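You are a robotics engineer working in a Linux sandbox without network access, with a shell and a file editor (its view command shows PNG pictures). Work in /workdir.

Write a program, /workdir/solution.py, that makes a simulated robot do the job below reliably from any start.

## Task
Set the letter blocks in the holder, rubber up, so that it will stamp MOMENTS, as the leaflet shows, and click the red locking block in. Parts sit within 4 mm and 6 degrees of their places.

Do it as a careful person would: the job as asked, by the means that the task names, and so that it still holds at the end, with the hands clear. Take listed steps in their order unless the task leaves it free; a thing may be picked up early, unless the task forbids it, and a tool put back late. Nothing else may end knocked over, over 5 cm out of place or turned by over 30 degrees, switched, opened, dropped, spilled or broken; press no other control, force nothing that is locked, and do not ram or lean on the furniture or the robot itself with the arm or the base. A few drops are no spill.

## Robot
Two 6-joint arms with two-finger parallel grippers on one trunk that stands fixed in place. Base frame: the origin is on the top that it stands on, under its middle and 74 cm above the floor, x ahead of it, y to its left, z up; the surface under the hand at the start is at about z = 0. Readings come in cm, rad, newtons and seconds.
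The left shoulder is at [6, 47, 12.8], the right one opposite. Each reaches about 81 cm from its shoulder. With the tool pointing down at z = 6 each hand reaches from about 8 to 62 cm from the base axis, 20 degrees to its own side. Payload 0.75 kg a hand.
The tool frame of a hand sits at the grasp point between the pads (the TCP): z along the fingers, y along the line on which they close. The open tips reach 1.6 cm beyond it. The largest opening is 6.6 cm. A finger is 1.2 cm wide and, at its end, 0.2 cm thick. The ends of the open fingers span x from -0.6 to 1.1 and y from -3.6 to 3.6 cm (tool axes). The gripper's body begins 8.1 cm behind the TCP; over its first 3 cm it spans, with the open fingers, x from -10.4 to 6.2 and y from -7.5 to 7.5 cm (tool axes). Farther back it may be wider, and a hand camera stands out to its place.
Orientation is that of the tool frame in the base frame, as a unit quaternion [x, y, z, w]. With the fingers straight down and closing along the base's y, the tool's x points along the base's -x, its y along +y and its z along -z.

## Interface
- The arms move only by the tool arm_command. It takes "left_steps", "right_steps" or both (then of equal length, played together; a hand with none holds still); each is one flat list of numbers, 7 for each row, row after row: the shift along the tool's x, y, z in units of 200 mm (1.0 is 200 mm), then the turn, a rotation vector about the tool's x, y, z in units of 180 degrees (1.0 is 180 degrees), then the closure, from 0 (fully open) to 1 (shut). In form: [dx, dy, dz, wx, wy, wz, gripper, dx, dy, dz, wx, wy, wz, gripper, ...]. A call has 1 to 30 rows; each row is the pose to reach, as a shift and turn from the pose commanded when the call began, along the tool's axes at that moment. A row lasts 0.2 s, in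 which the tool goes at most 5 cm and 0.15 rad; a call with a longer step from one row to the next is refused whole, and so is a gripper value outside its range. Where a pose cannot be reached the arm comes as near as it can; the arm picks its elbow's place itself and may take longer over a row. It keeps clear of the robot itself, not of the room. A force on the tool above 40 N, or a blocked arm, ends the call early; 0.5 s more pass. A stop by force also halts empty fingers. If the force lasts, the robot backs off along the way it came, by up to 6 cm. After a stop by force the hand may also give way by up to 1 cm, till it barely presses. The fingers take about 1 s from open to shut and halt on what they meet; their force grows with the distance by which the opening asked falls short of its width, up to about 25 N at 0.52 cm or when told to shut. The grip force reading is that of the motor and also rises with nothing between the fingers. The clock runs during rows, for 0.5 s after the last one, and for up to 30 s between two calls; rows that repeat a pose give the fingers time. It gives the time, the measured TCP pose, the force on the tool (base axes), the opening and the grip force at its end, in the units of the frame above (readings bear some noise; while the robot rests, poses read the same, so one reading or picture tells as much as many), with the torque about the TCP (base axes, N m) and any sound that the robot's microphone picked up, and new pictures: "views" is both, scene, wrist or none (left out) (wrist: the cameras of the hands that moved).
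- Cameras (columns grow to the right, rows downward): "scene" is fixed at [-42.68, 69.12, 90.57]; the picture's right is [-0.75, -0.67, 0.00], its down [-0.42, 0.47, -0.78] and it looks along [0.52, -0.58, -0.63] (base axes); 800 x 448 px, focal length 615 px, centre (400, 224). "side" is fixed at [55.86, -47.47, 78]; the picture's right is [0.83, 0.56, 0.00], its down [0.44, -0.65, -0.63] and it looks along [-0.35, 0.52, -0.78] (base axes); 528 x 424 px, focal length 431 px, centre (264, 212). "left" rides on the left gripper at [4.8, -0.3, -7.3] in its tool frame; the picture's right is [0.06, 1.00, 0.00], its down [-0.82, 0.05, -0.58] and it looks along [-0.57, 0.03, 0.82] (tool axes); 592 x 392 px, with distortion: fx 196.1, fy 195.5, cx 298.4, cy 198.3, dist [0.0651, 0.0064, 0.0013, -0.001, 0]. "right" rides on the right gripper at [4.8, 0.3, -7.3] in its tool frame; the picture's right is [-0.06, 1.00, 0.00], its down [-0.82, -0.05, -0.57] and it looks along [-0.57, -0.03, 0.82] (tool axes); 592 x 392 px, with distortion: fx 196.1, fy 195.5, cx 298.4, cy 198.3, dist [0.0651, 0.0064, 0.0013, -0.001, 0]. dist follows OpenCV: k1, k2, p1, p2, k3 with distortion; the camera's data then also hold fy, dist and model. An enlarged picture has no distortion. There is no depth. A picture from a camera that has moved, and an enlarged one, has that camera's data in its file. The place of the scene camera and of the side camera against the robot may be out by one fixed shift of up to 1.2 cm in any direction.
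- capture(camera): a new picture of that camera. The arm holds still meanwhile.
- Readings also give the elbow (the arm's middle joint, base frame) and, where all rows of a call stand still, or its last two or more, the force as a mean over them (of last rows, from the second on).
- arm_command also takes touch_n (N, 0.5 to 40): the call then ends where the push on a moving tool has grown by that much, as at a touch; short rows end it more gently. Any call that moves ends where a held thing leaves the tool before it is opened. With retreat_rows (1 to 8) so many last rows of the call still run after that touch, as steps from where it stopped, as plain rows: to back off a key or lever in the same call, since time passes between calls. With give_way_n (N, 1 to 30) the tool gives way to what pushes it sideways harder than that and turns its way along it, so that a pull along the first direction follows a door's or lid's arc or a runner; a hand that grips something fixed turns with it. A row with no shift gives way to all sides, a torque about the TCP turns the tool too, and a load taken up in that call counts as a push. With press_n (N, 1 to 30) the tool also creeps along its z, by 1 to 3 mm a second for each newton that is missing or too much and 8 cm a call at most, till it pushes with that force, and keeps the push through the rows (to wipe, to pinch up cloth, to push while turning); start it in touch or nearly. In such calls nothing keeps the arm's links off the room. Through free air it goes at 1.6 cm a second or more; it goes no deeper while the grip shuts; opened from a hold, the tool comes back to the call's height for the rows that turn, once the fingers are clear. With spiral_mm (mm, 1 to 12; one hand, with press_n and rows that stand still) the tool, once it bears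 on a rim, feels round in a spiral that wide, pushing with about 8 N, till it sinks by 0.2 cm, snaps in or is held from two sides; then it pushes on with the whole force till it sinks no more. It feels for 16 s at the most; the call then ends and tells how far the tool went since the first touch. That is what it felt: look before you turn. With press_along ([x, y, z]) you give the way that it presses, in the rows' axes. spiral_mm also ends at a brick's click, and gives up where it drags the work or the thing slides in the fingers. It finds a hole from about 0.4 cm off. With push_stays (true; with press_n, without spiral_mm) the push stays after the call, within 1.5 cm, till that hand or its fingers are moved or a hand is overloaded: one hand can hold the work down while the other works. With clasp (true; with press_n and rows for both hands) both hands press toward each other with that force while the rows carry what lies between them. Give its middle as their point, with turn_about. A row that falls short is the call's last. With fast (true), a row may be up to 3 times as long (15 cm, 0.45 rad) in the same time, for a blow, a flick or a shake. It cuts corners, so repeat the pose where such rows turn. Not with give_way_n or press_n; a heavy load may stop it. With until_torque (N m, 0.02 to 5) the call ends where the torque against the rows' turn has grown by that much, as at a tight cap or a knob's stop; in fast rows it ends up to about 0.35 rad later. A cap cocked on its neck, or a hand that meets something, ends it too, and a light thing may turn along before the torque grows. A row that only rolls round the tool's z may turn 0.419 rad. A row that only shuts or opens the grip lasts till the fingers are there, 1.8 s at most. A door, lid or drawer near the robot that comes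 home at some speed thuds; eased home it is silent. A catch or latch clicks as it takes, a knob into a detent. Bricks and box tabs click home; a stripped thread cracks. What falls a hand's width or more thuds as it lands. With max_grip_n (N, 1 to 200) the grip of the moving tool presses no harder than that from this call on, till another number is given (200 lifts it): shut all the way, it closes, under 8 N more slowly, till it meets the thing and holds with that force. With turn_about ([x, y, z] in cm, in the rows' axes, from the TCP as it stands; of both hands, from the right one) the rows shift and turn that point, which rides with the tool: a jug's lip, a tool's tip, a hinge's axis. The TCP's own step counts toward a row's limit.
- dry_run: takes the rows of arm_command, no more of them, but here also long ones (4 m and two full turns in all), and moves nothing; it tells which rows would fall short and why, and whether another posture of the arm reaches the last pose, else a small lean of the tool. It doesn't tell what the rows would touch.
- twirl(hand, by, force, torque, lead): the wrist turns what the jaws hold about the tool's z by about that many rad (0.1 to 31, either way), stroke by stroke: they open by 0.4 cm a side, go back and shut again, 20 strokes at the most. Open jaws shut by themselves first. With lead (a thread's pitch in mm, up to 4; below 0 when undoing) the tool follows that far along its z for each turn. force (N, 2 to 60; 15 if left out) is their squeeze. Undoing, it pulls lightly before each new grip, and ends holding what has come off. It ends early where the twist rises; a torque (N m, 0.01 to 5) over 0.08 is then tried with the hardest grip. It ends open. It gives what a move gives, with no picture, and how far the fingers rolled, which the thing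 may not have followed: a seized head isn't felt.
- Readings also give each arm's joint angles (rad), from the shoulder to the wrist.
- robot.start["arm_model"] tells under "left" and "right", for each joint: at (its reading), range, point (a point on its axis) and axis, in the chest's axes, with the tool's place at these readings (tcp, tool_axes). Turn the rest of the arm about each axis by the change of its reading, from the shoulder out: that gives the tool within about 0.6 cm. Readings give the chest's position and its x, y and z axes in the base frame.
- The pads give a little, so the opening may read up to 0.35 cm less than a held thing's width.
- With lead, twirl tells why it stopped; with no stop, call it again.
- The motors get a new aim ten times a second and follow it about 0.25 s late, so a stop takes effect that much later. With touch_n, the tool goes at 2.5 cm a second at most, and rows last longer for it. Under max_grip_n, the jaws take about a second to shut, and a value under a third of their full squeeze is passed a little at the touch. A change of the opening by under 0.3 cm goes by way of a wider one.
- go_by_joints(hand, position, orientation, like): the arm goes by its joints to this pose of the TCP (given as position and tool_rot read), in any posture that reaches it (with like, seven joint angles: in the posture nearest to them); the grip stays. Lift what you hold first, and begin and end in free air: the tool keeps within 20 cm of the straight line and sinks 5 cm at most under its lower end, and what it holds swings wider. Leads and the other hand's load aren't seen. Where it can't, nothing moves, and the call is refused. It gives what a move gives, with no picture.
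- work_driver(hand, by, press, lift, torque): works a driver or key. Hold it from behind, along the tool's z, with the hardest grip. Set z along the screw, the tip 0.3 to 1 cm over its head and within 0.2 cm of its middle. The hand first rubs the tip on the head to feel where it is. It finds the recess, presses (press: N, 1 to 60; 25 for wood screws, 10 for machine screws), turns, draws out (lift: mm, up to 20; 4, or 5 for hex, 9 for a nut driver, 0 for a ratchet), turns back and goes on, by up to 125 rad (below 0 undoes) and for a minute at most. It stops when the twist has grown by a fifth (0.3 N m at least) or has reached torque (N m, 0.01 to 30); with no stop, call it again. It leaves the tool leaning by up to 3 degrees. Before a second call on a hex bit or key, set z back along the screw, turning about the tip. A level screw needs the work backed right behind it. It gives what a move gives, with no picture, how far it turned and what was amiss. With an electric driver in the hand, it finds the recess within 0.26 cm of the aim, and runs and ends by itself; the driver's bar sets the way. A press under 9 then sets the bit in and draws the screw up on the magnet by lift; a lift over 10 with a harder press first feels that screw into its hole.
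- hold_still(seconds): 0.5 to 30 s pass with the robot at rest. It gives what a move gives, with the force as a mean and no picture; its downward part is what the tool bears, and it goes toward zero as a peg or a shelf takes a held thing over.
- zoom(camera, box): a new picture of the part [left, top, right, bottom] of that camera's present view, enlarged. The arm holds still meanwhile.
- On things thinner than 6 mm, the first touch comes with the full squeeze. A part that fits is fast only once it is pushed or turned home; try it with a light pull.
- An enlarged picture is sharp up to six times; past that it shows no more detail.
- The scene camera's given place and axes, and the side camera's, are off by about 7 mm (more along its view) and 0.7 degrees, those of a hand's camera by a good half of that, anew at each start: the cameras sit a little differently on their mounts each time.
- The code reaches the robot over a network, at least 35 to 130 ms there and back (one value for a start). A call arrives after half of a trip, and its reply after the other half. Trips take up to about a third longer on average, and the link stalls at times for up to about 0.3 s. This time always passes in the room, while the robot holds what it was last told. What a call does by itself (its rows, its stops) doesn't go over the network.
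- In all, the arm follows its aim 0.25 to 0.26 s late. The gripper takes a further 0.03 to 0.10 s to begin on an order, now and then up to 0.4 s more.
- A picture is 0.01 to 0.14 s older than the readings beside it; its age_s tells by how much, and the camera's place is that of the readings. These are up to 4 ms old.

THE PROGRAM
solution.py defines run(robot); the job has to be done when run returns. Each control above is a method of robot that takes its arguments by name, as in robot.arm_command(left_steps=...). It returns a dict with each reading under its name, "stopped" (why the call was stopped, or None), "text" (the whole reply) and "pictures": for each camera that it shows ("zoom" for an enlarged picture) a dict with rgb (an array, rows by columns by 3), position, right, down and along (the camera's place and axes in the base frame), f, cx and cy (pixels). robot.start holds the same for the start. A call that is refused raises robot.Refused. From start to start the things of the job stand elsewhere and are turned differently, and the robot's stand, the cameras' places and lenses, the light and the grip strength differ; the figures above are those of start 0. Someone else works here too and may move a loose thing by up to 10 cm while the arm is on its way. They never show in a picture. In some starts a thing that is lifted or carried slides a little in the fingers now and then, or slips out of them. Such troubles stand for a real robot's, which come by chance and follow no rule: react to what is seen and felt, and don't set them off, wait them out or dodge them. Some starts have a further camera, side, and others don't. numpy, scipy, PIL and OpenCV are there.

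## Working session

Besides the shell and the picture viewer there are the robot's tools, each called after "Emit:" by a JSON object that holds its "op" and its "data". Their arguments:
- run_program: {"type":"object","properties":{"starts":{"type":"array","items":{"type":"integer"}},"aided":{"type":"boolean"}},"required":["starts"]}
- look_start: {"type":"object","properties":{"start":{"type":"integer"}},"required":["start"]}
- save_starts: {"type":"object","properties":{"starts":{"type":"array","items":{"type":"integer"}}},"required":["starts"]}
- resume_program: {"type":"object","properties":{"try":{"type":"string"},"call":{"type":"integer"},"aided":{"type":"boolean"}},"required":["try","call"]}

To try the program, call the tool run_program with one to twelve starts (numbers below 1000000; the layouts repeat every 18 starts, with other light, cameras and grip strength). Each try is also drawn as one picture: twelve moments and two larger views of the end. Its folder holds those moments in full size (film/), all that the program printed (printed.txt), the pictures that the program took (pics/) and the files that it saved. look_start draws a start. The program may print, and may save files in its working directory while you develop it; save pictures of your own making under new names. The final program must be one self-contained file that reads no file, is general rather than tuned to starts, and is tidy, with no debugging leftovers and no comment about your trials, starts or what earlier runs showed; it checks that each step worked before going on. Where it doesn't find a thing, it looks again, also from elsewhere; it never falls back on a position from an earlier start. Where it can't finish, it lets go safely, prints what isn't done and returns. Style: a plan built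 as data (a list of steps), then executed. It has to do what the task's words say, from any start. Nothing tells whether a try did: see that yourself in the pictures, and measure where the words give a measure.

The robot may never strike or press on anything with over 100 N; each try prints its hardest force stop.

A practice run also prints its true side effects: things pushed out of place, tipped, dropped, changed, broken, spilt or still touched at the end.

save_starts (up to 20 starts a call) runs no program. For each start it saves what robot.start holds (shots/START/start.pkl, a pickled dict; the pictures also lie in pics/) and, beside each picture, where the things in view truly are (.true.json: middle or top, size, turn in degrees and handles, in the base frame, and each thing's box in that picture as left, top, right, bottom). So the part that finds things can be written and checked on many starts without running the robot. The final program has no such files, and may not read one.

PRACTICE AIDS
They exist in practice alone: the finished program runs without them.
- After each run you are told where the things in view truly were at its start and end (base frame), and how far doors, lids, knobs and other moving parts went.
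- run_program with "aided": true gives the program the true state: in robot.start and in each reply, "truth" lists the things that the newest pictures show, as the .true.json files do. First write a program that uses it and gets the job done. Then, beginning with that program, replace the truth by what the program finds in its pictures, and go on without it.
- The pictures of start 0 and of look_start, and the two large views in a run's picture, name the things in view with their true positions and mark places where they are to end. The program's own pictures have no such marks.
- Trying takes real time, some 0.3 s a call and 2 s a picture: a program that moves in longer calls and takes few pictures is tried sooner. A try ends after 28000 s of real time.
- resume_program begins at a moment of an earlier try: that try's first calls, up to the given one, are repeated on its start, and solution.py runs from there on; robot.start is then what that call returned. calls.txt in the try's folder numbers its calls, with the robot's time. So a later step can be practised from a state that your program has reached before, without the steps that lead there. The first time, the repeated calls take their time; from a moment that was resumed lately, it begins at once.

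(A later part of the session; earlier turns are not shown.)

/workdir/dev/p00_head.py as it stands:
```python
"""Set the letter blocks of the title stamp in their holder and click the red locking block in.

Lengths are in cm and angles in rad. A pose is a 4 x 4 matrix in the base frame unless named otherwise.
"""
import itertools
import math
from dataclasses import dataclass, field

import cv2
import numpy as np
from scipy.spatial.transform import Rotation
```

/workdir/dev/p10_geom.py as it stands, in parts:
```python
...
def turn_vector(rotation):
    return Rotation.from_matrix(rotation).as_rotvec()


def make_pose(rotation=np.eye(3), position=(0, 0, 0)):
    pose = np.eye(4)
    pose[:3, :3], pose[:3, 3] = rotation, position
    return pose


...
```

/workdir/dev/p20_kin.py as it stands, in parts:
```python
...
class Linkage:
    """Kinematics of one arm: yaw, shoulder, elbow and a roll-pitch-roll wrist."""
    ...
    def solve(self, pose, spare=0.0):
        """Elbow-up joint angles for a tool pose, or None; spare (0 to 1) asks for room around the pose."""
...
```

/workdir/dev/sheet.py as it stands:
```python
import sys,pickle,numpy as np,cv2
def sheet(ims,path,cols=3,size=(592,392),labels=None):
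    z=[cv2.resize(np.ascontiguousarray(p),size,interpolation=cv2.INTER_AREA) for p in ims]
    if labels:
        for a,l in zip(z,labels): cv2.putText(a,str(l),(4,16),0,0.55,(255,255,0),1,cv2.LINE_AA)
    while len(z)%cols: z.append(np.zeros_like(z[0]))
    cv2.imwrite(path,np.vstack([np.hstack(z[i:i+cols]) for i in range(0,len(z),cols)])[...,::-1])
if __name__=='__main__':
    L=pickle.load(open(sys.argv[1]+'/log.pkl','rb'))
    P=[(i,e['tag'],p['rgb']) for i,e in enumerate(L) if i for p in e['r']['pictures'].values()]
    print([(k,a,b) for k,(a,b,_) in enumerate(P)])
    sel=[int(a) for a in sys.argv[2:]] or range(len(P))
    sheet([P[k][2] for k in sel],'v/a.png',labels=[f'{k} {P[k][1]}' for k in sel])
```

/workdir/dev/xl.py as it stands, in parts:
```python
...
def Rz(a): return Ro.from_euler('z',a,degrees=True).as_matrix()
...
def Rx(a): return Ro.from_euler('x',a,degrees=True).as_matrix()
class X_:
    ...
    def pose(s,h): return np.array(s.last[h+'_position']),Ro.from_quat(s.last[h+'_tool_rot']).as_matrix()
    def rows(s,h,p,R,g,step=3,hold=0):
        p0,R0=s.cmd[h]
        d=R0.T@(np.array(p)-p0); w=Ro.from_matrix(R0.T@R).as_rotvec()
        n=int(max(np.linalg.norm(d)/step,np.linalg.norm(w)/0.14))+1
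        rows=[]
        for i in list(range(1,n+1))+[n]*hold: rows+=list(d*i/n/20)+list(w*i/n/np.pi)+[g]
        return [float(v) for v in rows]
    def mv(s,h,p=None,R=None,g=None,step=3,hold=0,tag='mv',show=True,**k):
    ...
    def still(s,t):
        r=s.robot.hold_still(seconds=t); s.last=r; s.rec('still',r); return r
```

```bash
cd /workdir; ls runs; cat $(ls -d runs/* | tail -1)/printed.txt | cut -c1-230
```

```text
002_start0
003_start0
004_start0
005_start0
006_start0
006_start10
006_start13
006_start3
mv left t 1.9 cmd [25 42 25] err [ 0.23 -0.19  0.  ] rot [-0.11  0.46  0.34] F [2.2, 0.1, 2.4] gap 6.57 0.0 stop None
mv right t 5.3 cmd [ 25 -42  25] err [ 0.02  0.22 -0.05] rot [ 0.8  -0.34  0.23] F [1.4, 1.7, 2.3] gap 6.6 0.0 stop None
mv right t 11.9 cmd [ 25. -42.  12.] err [ 0.06 -0.03 -0.04] rot [ 1.05 -0.08 -0.32] F [-0.3, 0.2, 1.1] gap 6.6 0.1 stop None
mv right t 14.5 cmd [ 25. -42.  12.] err [ 0.08  0.03 -0.08] rot [ 1.13 -0.16 -0.16] F [1.5, 1.8, 1.3] gap 3.0 0.0 stop None
mv right t 16.9 cmd [ 25. -42.  12.] err [ 0.06 -0.01 -0.12] rot [ 0.97 -0.16  0.  ] F [-0.1, -0.5, 0.8] gap 0.58 0.1 stop None
mv right t 19.5 cmd [ 25. -42.  12.] err [ 0.07 -0.03 -0.16] rot [ 1.13 -0.16 -0.08] F [1.1, 1.2, 2.2] gap 6.58 0.0 stop None
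step right t 68.8 cmd [ 25.5 -12.    7. ] err [0.1  0.15 0.52] rot [ 1.05 -0.41 -0.16] F [-1.0, 0.4, 0.8] gap 6.58 0.1 stop None
  settle 70.5 [-0.01 -0.05 -0.15] [-0.16  0.    0.  ]
  settle 72.1 [ 0.   -0.04 -0.14] [-0.16  0.    0.  ]
  settle 73.7 [-0.01 -0.04 -0.13] [-0.16  0.    0.  ]
step right t 75.0 cmd [ 25.7 -12.    7. ] err [-0.09 -0.08 -0.13] rot [-0.16  0.    0.  ] F [-0.2, 0.1, 0.3] gap 6.58 0.0 stop None
  settle 76.6 [-0.05 -0.05 -0.08] [0. 0. 0.]
  settle 78.2 [-0.04 -0.05 -0.07] [0. 0. 0.]
  settle 79.9 [-0.04 -0.05 -0.06] [ 0.08 -0.08  0.  ]
step right t 81.1 cmd [ 25.55 -11.8    7.3 ] err [ 0.1  -0.2  -0.28] rot [0. 0. 0.] F [-1.0, -2.6, -2.2] gap 6.58 0.1 stop None
  settle 82.8 [-0.01 -0.06 -0.09] [0. 0. 0.]
  settle 84.4 [-0.01 -0.06 -0.09] [0. 0. 0.]
  settle 86.1 [ 0.   -0.05 -0.07] [ 0.08 -0.08  0.  ]
mv right t 87.1 cmd [ 25.55 -11.8   11.3 ] err [-0.11 -0.22 -0.77] rot [-0.73  0.41  0.  ] F [-0.6, -0.5, -2.5] gap 6.58 0.1 stop None
gbj 88.0 None [-0.11 -0.24 -0.72] []
gbj 88.8 None [-0.11 -0.23 -0.72] []
[-0.09 -0.2  -0.69]
mv left t 107.2 cmd [25. 42. 12.] err [ 0.15 -0.03  0.27] rot [-0.41 -0.41  0.16] F [0.4, 0.1, 1.1] gap 6.57 0.1 stop None
mv left t 109.9 cmd [25. 42. 12.] err [ 0.12 -0.02  0.22] rot [-0.41 -0.24  0.16] F [1.2, -0.3, 1.5] gap 2.97 0.0 stop None
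mv left t 112.5 cmd [25. 42. 12.] err [ 0.1  -0.01  0.2 ] rot [-0.41 -0.24  0.16] F [0.5, -0.1, 0.7] gap 0.61 0.0 stop None
mv left t 115.1 cmd [25. 42. 12.] err [ 0.09 -0.01  0.19] rot [-0.41 -0.24  0.16] F [-0.2, 0.0, 0.0] gap 6.56 0.0 stop None
unreachable left [25.5, -2.0, 24]
unreachable left [25.5, -8.0, 12]
step left t 161.0 cmd [25.5  0.   7. ] err [ 0.23 -0.12  0.3 ] rot [ 0.08 -0.4   0.4 ] F [0.0, -1.0, 2.1] gap 6.56 0.0 stop None
  settle 162.6 [ 0.12  0.07 -0.11] [ 0.73 -0.08 -0.  ]
  settle 164.3 [ 0.1  -0.01 -0.24] [0.32 0.   0.08]
  settle 165.9 [ 0.18  0.05 -0.25] [ 0.65 -0.32 -0.  ]
step left t 167.1 cmd [25.7  0.   7. ] err [ 0.03  0.06 -0.25] rot [ 0.65 -0.32 -0.  ] F [-1.4, 2.6, 0.4] gap 6.56 0.1 stop None
  settle 168.8 [ 0.03  0.02 -0.25] [ 0.41 -0.08 -0.16]
  settle 170.4 [ 0.04  0.13 -0.23] [ 0.65  0.   -0.16]
  settle 172.1 [ 0.08  0.04 -0.25] [ 0.41 -0.24  0.32]
step left t 173.3 cmd [25.55  0.2   7.3 ] err [ 0.21 -0.11 -0.59] rot [ 0.49 -0.16  0.32] F [1.7, -3.1, 0.1] gap 6.56 0.1 stop None
  settle 174.9 [ 0.16  0.1  -0.6 ] [ 0.97  0.   -0.  ]
  settle 176.6 [ 0.18  0.09 -0.63] [ 0.73 -0.24 -0.  ]
  settle 178.2 [ 0.    0.15 -0.6 ] [ 0.89  0.41 -0.  ]
mv left t 179.5 cmd [25.55  0.2  11.3 ] err [-0.03  0.37 -1.33] rot [ 1.78  0.49 -0.  ] F [-1.4, 1.3, -1.9] gap 6.56 0.1 stop None
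gbj 180.3 None [-0.06  0.34 -1.25] []
gbj 181.2 None [-0.08  0.33 -1.24] []
[-0.1   0.28 -1.18]
```

```bash
cd /workdir; cat > dev/common.py <<'EOF'
import pickle,numpy as np,glob,os,sys
np.set_printoptions(linewidth=200,suppress=True,precision=3)
def src(*names): return ''.join(open(f'/workdir/dev/{n}.py').read() for n in names)
def parts(upto='p99'): return ''.join(open(f).read() for f in sorted(glob.glob('/workdir/dev/p[0-9][0-9]_*.py')) if os.path.basename(f)[:3]<=upto)
EOF
cat > dev/t_lag.py <<'EOF'
from common import *
exec(src('p00_head','p10_geom','p20_kin'))
import cv2
canvas=np.full((900,1500,3),255,np.uint8)
for ri,run in enumerate(['006_start3','006_start10']):
    L=pickle.load(open(f'/workdir/runs/{run}/log.pkl','rb')); st=L[0]['r']
    for h in ('right','left'):
        k=Linkage(st['arm_model'][h],np.array(st['chest position']))
        prev=None; rows=[]
        for e in L:
            r=e['r']
            if 'time_s' not in r or e.get('hand')!=h or e['tag']!='mv': continue
            q=np.delete(r[h+'_joint angles'],2); c=k.solve(make_pose(e['cmd'][h][1],e['cmd'][h][0]))
            if c is None: continue
            if prev is not None: rows.append(np.r_[q-prev,q-c,q])
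            prev=q
        A=np.array(rows); print(run,h,len(A))
        for j in range(6):
            up=A[A[:,j]>0.05,6+j]*1000; dn=A[A[:,j]<-0.05,6+j]*1000
            print(' ',j,'up',np.round(up).astype(int),'dn',np.round(dn).astype(int))
EOF
cd dev; python3 t_lag.py
```

```text
006_start3 right 27
  0 up [-9 -7 -9 -5 -7 -3 -8 -1 -2] dn [-6 -1  3 -4 12]
  1 up [ -2 -10  -7 -14  -9 -11 -13 -13  -5] dn [ 4  7  6 10 10  8 10]
  2 up [ 3  1  3  3 -1 -1  9  1 -2 -7 17] dn [12  4  9  7 11  9 10  3]
  3 up [5 7] dn [7 9 5 6 9]
  4 up [-12  -7  -2  -2  -9  -4  -6  -9  -3  -2  -5] dn [-8 -7 -5 -2  2  0 -3]
  5 up [ -8 -11 -10  -2  -9  -8  -7 -18 -16  -7 -17] dn [-10 -22  -6  -2   5   3 -10  -6  -1   2  11]
006_start3 left 25
  0 up [ 2  1 -2 -1 -2  2 -4 -2] dn [ 1  3  0 -2]
  1 up [-3 -7 -4  7 17  5 -2 -3  1] dn [23 16 22 14 16  8]
  2 up [ -9  -8  -6 -15  -3 -10  -4 -12 -10  15] dn [  9  13  -2 -28  -2  12  11   7]
  3 up [ -7 -13] dn [-2 -4 -3  1 -5]
  4 up [  1   7  23  10   1   2   2  -4   2   0 -10] dn [ 8  2  3  5 -1  9]
  5 up [  1   5  -5 -10  -9  -7  -6  -5  -4   5] dn [ 4 -6  5  7  3 11  6  3  6 -3]
006_start10 right 27
  0 up [-12  -5  -4  -4  -6  -5  -4] dn [-1  2  1  0 12]
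  1 up [ -3 -10  -5  -6  -8 -11 -12 -19  -5] dn [14 10  9 14 12  4  8]
  2 up [ -1   1  -7 -12  -8  -1   0  -3  -7  -1  16] dn [12  1  8  4  7 11 18  4]
  3 up [-2 10] dn [9 8 8 8 9]
  4 up [-6  0 -1  0 -5 -3 -2 -5 -2 -3 -5] dn [ 3 -4  7 11  6  4  0]
  5 up [-11  -3  -2 -14  -9  -6  -3  -8 -13 -14 -10] dn [-13 -19  -1  -4   0  -2 -10  -4  -2   2   8]
006_start10 left 25
  0 up [ 7  2  4  0 -1 -1  0] dn [ 3  3 -1  4]
  1 up [ -5 -10  -9  -2   2  -3   0  -5   3] dn [17 18 22 20 22 13 10]
  2 up [ -6  -4   4 -19  -7  -7 -14 -15  -4   1] dn [21 19  3 -3  6  2  8  1]
  3 up [-14 -11] dn [-7 -9 -6 -5 -7]
  4 up [-14   1   2   3   3   2   6   1  -2   3  -1] dn [ 1 -1 -4  0  5 -3]
  5 up [ 7  0 -4 -2  2 -4 -4 -3 -2 -1] dn [ 2 -8  6  2  5  3  5  3  2  2]
```

```bash
cd /workdir; cat > dev/e5.py <<'EOF'
def run(robot):
    x=X_(robot); st=robot.start
    K={h:Linkage(st['arm_model'][h],np.array(st['chest position'])) for h in('left','right')}
    h='left'; k=K[h]
    def show(tag):
        p,R=x.pose(h); c=make_pose(x.cmd[h][1],x.cmd[h][0])
        q=np.delete(x.last[h+'_joint angles'],2)
        print(f"{tag:10s}",x.last['time_s'],np.round(p-c[:3,3],2),np.round(np.degrees(turn_vector(R@c[:3,:3].T)),1),np.round((q-k.solve(c))*1000).astype(int))
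    def gbj(p,R):
        q=k.solve(make_pose(R,p))
        x.last=robot.go_by_joints(hand=h,position=[float(v) for v in p],orientation=[float(v) for v in Rotation.from_matrix(R).as_quat()],like=[float(v) for v in np.insert(q,2,0)])
        x.cmd[h]=(np.array(p,float),R); show('gbj')
    x.mv('right',[25,-42,25],D,show=False)
    G=Rz(-90)@D
    gbj([28,25,20],G)
    for i in range(3): x.still(5); show('still')
    for p in ([28,0,16],[28,0,8],[28,0,12],[28,0,7]):
        x.mv(h,p,hold=3,show=False); show('mv')
        for i in range(2): x.still(5); show('still')
    for dp in ([3,0,0],[-3,0,0],[0,3,0],[0,-3,0]):
        x.mv(h,x.cmd[h][0]+dp,hold=3,show=False); show(str(dp))
    for a in (20,-20):
        x.mv(h,R=Rz(a)@x.cmd[h][1],hold=3,show=False); show('yaw')
    for i in range(10):
        x.mv(h,[25.3+i*.37,30.1,15.7],Rz(13.3*i)@Rx(7.7)@G,show=False,step=5); x.mv(h,[28,10,12],G,show=False,step=5)
    x.mv(h,[28,0,12],show=False); x.mv(h,[28,0,7],hold=3,show=False); show('back')
    x.mv(h,[28,0,12],hold=3,show=False); show('up')
    gbj([28,0,12],G)
    for i in range(2): x.still(5); show('still')
    x.mv(h,[28,0,7],hold=3,show=False); show('down')
    x.mv(h,[28,0,12],hold=3,show=False); show('up')
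    x.mv(h,[28,0,7],hold=3,show=False); show('down')
    gbj([28,0,12],G)
    x.mv(h,[28,0,7],hold=3,show=False); show('down')
    x.mv(h,[28,0,12],hold=3,show=False); show('up')
EOF
cat dev/p00_head.py dev/p10_geom.py dev/p20_kin.py dev/xl.py dev/e5.py > solution.py
```

```text
(no output)
```

Emit:
{"op": "run_program", "data": {"starts": [10]}}

```text
start 10: the program ran to its end; ended at 156 s after 55 calls; force stops 0; side effects: none; picture: runs/007_start10/film.png
truly, at the start (base frame, cm): pink letter block middle [20.2, -5.9, 1.8], turned 6.0 degrees; yellow letter block middle [36.6, 6.0, 2.0], turned -146.0 degrees; pink letter block middle [28.1, 24.0, 2.0], turned 12.0 degrees; green letter block middle [46.1, -24.8, 2.0], turned -94.0 degrees; blue letter block middle [22.9, 4.1, 2.0], turned -89.0 degrees; orange letter block middle [45.5, -7.2, 2.0], turned 26.0 degrees; white letter block middle [30.5, 14.2, 2.0], turned -170.0 degrees; red locking block middle [47.7, 4.3, 1.9], turned 93.0 degrees; letter stamp holder middle [30.5, -6.0, 1.8], turned -90.0 degrees; blue project board middle [35.0, -6.0, 0.7], turned -90.0 degrees; purple letter block middle [41.0, -2.5, 2.0], turned -95.0 degrees; grey letter block middle [35.0, -26.0, 2.0], turned -78.0 degrees; title stamp leaflet middle [62.9, -4.3, 13.3], turned -88.0 degrees; green twine spool middle [66.5, 49.0, 2.5], turned 90.0 degrees; folded cream baby top middle [45.2, 68.6, 3.4], turned -89.0 degrees
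truly, at the end (base frame, cm): pink letter block middle [20.2, -5.9, 1.8], turned 6.0 degrees; yellow letter block middle [36.6, 6.0, 2.0], turned -146.0 degrees; pink letter block middle [28.1, 24.0, 2.0], turned 12.0 degrees; green letter block middle [46.1, -24.8, 2.0], turned -94.0 degrees; blue letter block middle [22.9, 4.1, 2.0], turned -89.0 degrees; orange letter block middle [45.5, -7.2, 2.0], turned 26.0 degrees; white letter block middle [30.5, 14.2, 2.0], turned -170.0 degrees; red locking block middle [47.7, 4.3, 1.9], turned 93.0 degrees; letter stamp holder middle [30.5, -6.0, 1.8], turned -90.0 degrees; blue project board middle [35.0, -6.0, 0.7], turned -90.0 degrees; purple letter block middle [41.0, -2.5, 2.0], turned -95.0 degrees; grey letter block middle [35.0, -26.0, 2.0], turned -78.0 degrees; title stamp leaflet middle [62.9, -4.3, 13.3], turned -88.0 degrees
gbj        5.0 [ 0.06 -0.06 -0.64] [1.1 0.9 0.5] [-1 20  1 -2  5  8]
still      10.6 [ 0.01 -0.01 -0.65] [1.1 0.9 0.5] [-1 17  3 -2  3  7]
still      16.1 [-0.02  0.04 -0.66] [1.1 0.9 0.5] [-1 17  4 -2  3  7]
still      21.7 [-0.04  0.06 -0.64] [1.  0.8 0.5] [-1 15  6 -2  1  7]
mv         24.7 [-0.19  0.21 -0.73] [ 1.2  0.2 -0. ] [ 3  4 17 -3  0  2]
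still      30.2 [-0.17  0.16 -0.69] [ 1.1  0.3 -0. ] [ 3  6 13 -3  1  2]
still      35.8 [-0.16  0.13 -0.7 ] [ 1.1  0.3 -0. ] [ 3  8 12 -3  1  2]
mv         37.5 [-0.16  0.21 -0.22] [ 0.7  0.1 -0. ] [ 1  1  8 -3  6  2]
still      43.0 [-0.18  0.29 -0.38] [ 0.8  0.2 -0. ] [ 1  3  9 -3  4  2]
still      48.6 [-0.16  0.31 -0.46] [ 1.   0.3 -0. ] [ 1  3  9 -3  4  2]
mv         50.1 [-0.18  0.28 -1.52] [ 1.9  0.8 -0. ] [ 1 25  9 -3  5  2]
still      55.7 [-0.16  0.21 -1.33] [ 1.8  0.6 -0. ] [ 1 23  5 -3  7  2]
still      61.2 [-0.13  0.18 -1.22] [ 1.7  0.6 -0. ] [ 1 23  3 -3  7  2]
mv         62.8 [-0.09  0.13 -0.2 ] [0.6 0.1 0.1] [ 1  4  0 -3  6  2]
still      68.4 [-0.12  0.23 -0.34] [0.8 0.2 0.2] [ 1  6  3 -3  6  2]
still      73.9 [-0.13  0.25 -0.43] [0.9 0.2 0.2] [ 1  7  5 -3  6  2]
[3, 0, 0]  75.5 [-0.2   0.48 -0.74] [1.1 0.4 0.3] [ 0  1 23 -3 -2  6]
[-3, 0, 0] 77.0 [-0.23  0.28 -1.86] [ 2.1  0.8 -0.2] [ 3 35  2 -3  3  2]
[0, 3, 0]  78.5 [-0.18  0.13 -1.67] [1.9 0.8 0.2] [ 3 38 -5 -3  7  6]
[0, -3, 0] 80.1 [-0.04  0.31 -0.76] [1.1 0.4 0.1] [ 0 13  5 -3  3  2]
yaw        81.8 [-0.01  0.26 -0.77] [1.1 0.4 0. ] [ 0 13  3 -3  3 -1]
yaw        83.6 [-0.07  0.21 -0.79] [1.  0.5 0.3] [ 0 14  3  0  3  3]
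back       133.4 [-0.02  0.06 -0.39] [ 0.6  0.2 -0.1] [ 0 11 -5 -2  6 -2]
up         134.9 [-0.22  0.4  -2.37] [ 2.7  1.2 -0.2] [ 1 34 23 -2 -5 -2]
gbj        135.7 [-0.21  0.38 -2.2 ] [ 2.5  1.1 -0.2] [ 1 34 17 -2 -2 -2]
still      141.3 [-0.15  0.29 -1.91] [ 2.2  1.1 -0.2] [ 1 30 12 -2  0 -2]
still      146.8 [-0.12  0.25 -1.75] [ 2.   0.9 -0.1] [ 1 29 10 -2  0 -2]
down       148.4 [-0.01  0.07 -0.49] [ 0.6  0.2 -0.2] [ 0 11 -2 -2  3 -2]
up         149.9 [-0.15  0.31 -2.27] [ 2.5  1.1 -0. ] [ 0 37 14 -2 -2 -2]
down       151.5 [-0.05  0.11 -0.43] [ 0.6  0.2 -0.1] [ 0  7  2 -2  3 -2]
gbj        152.4 [-0.18  0.34 -2.37] [ 2.6  1.1 -0.1] [ 0 37 17 -2 -4 -2]
down       154.0 [-0.07  0.19 -0.39] [ 0.7  0.2 -0.1] [ 0  7  0 -2  6 -2]
up         155.5 [-0.16  0.34 -2.22] [ 2.7  1.2 -0.1] [ 0 36 14 -2  2 -2]
```

```bash
cd /workdir; cat $(ls -dt runs/* | head -1)/printed.txt | cut -c1-230 | head -24
```

```text
gbj        5.0 [ 0.06 -0.06 -0.64] [1.1 0.9 0.5] [-1 20  1 -2  5  8]
still      10.6 [ 0.01 -0.01 -0.65] [1.1 0.9 0.5] [-1 17  3 -2  3  7]
still      16.1 [-0.02  0.04 -0.66] [1.1 0.9 0.5] [-1 17  4 -2  3  7]
still      21.7 [-0.04  0.06 -0.64] [1.  0.8 0.5] [-1 15  6 -2  1  7]
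mv         24.7 [-0.19  0.21 -0.73] [ 1.2  0.2 -0. ] [ 3  4 17 -3  0  2]
still      30.2 [-0.17  0.16 -0.69] [ 1.1  0.3 -0. ] [ 3  6 13 -3  1  2]
still      35.8 [-0.16  0.13 -0.7 ] [ 1.1  0.3 -0. ] [ 3  8 12 -3  1  2]
mv         37.5 [-0.16  0.21 -0.22] [ 0.7  0.1 -0. ] [ 1  1  8 -3  6  2]
still      43.0 [-0.18  0.29 -0.38] [ 0.8  0.2 -0. ] [ 1  3  9 -3  4  2]
still      48.6 [-0.16  0.31 -0.46] [ 1.   0.3 -0. ] [ 1  3  9 -3  4  2]
mv         50.1 [-0.18  0.28 -1.52] [ 1.9  0.8 -0. ] [ 1 25  9 -3  5  2]
still      55.7 [-0.16  0.21 -1.33] [ 1.8  0.6 -0. ] [ 1 23  5 -3  7  2]
still      61.2 [-0.13  0.18 -1.22] [ 1.7  0.6 -0. ] [ 1 23  3 -3  7  2]
mv         62.8 [-0.09  0.13 -0.2 ] [0.6 0.1 0.1] [ 1  4  0 -3  6  2]
still      68.4 [-0.12  0.23 -0.34] [0.8 0.2 0.2] [ 1  6  3 -3  6  2]
still      73.9 [-0.13  0.25 -0.43] [0.9 0.2 0.2] [ 1  7  5 -3  6  2]
[3, 0, 0]  75.5 [-0.2   0.48 -0.74] [1.1 0.4 0.3] [ 0  1 23 -3 -2  6]
[-3, 0, 0] 77.0 [-0.23  0.28 -1.86] [ 2.1  0.8 -0.2] [ 3 35  2 -3  3  2]
[0, 3, 0]  78.5 [-0.18  0.13 -1.67] [1.9 0.8 0.2] [ 3 38 -5 -3  7  6]
[0, -3, 0] 80.1 [-0.04  0.31 -0.76] [1.1 0.4 0.1] [ 0 13  5 -3  3  2]
yaw        81.8 [-0.01  0.26 -0.77] [1.1 0.4 0. ] [ 0 13  3 -3  3 -1]
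yaw        83.6 [-0.07  0.21 -0.79] [1.  0.5 0.3] [ 0 14  3  0  3  3]
back       133.4 [-0.02  0.06 -0.39] [ 0.6  0.2 -0.1] [ 0 11 -5 -2  6 -2]
up         134.9 [-0.22  0.4  -2.37] [ 2.7  1.2 -0.2] [ 1 34 23 -2 -5 -2]
```

```bash
cd /workdir
python3 - <<'EOF'
import sys; sys.path.insert(0,'dev')
from sheet import *
ims=[];lab=[]
for s in range(18):
    d=pickle.load(open(f'shots/{s}/start.pkl','rb'))
    ims.append(d['pictures']['right' if s%2 else 'left']['rgb']); lab.append(s)
for run in ('006_start3','006_start10'):
    L=pickle.load(open(f'runs/{run}/log.pkl','rb'))
    P=[p['rgb'] for e in L[1:] for p in e['r']['pictures'].values() if e['tag']=='survey']
    ims+=P[:1]; lab+=[run]
sheet(ims,'v/a.png',cols=4,size=(444,294),labels=lab)
EOF
```

```text
(no output)
```

View /workdir/v/a.png

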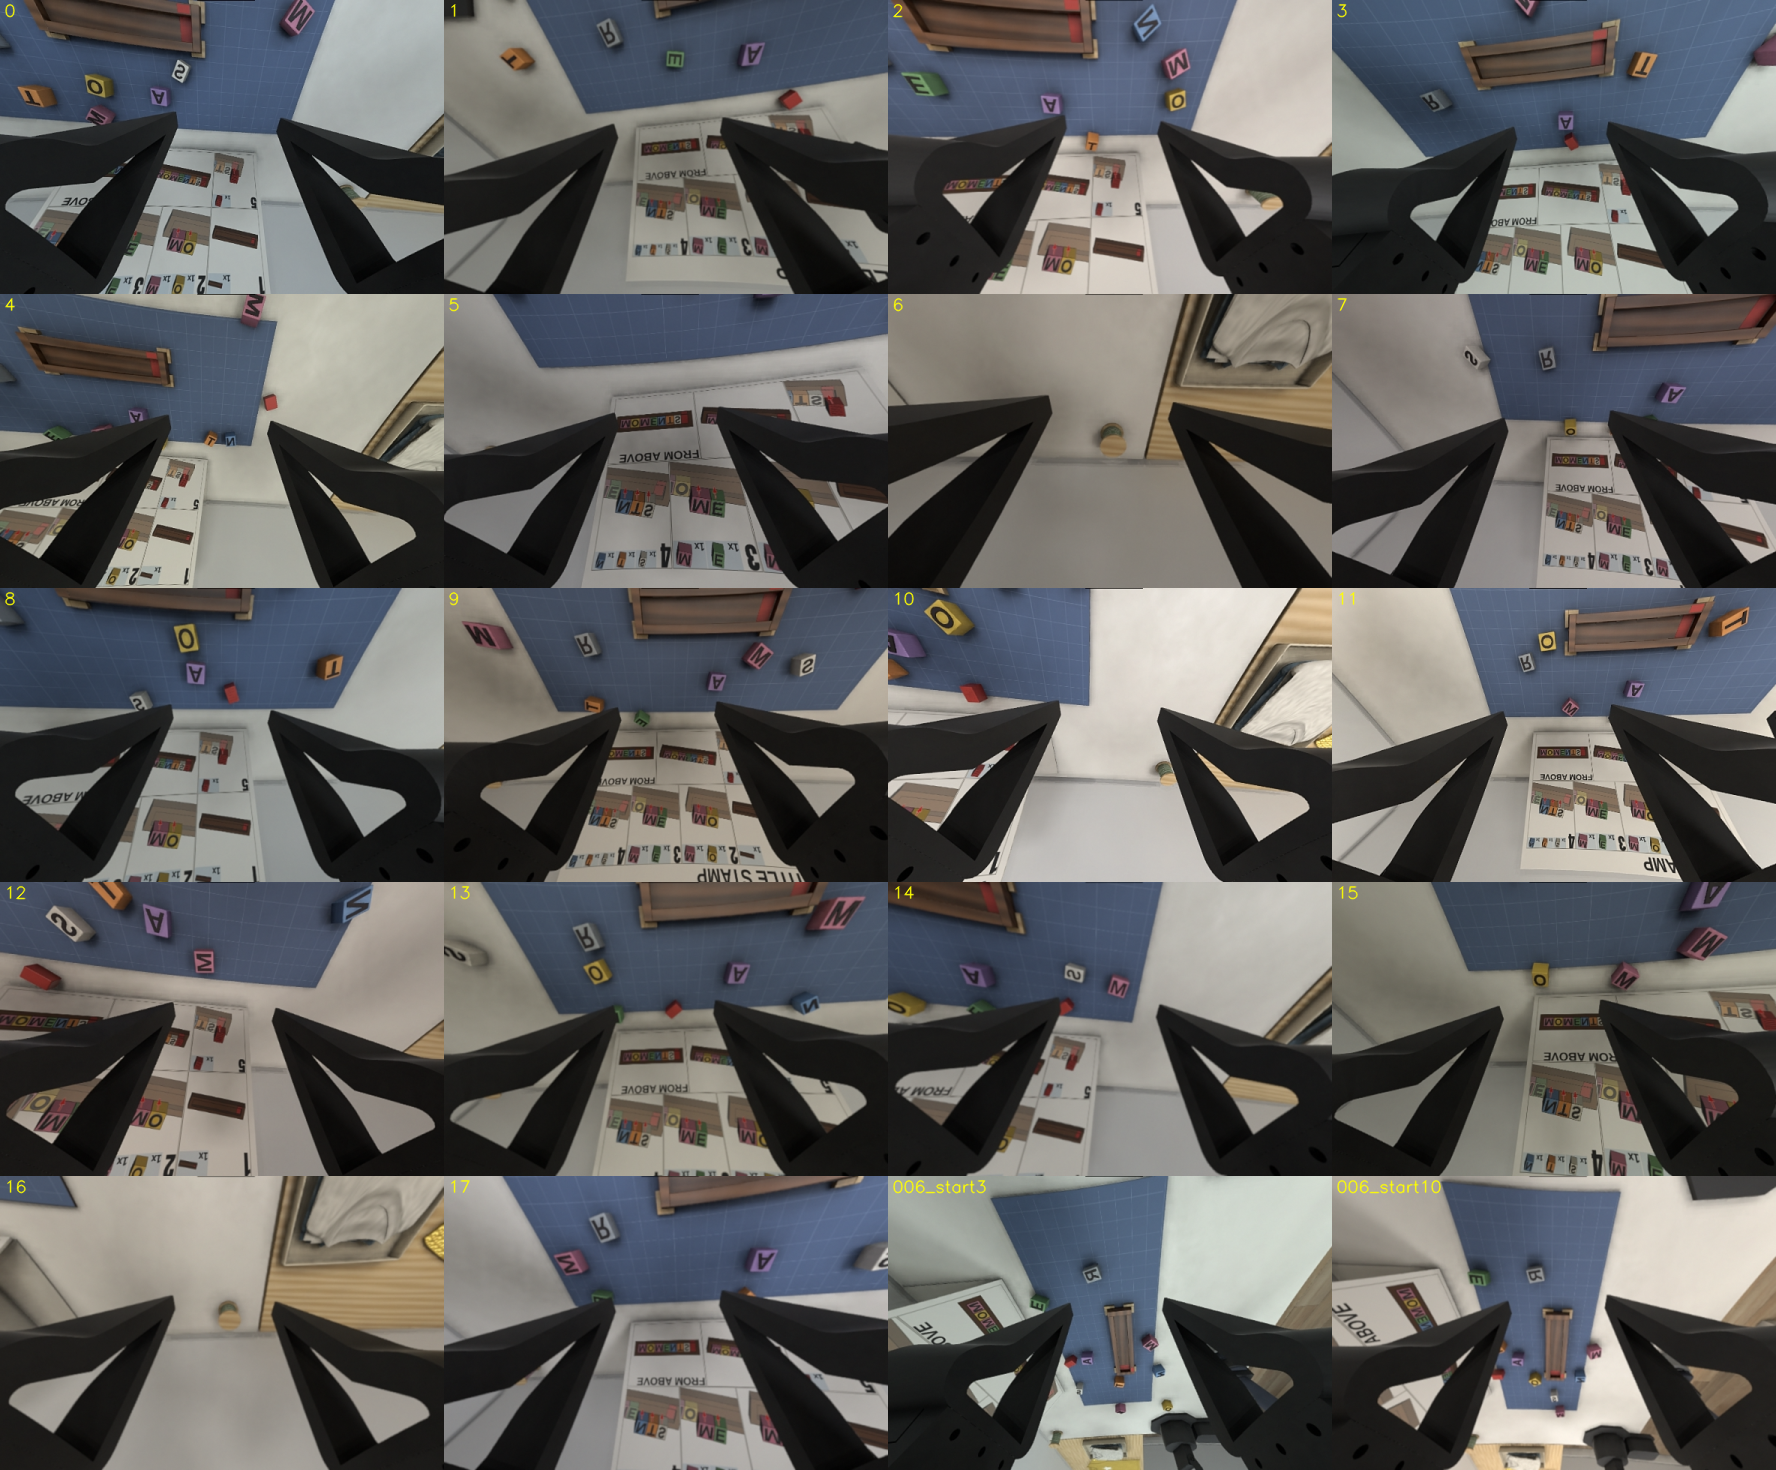

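```bash
cd /workdir; python3 - <<'EOF'
import sys; sys.path.insert(0,'dev')
from sheet import *
L=pickle.load(open(f'runs/006_start3/log.pkl','rb'))
P=[(i,e['tag'],c,p['rgb']) for i,e in enumerate(L) if i for c,p in e['r']['pictures'].items() if e.get('hand')=='right']
print([(k,p[1],p[2]) for k,p in enumerate(P)])
sel=[1,2,3,5,7,9,11,13,15]
sheet([P[k][3] for k in sel],'v/a.png',labels=sel)
EOF
```

```text
[(0, 'fing', 'right'), (1, 'fing', 'zoom'), (2, 'fing', 'zoom'), (3, 'fing', 'zoom'), (4, 'survey', 'right'), (5, 'survey', 'right'), (6, 'holder', 'right'), (7, 'holder', 'zoom'), (8, 'holder', 'right'), (9, 'holder', 'zoom'), (10, 'holder', 'right'), (11, 'holder', 'zoom'), (12, 'holder', 'right'), (13, 'holder', 'zoom'), (14, 'holder', 'right'), (15, 'holder', 'zoom'), (16, 'holder', 'right'), (17, 'holder', 'right'), (18, 'holder', 'right'), (19, 'board', 'right'), (20, 'board', 'right'), (21, 'holder', 'right'), (22, 'park', 'right')]
```

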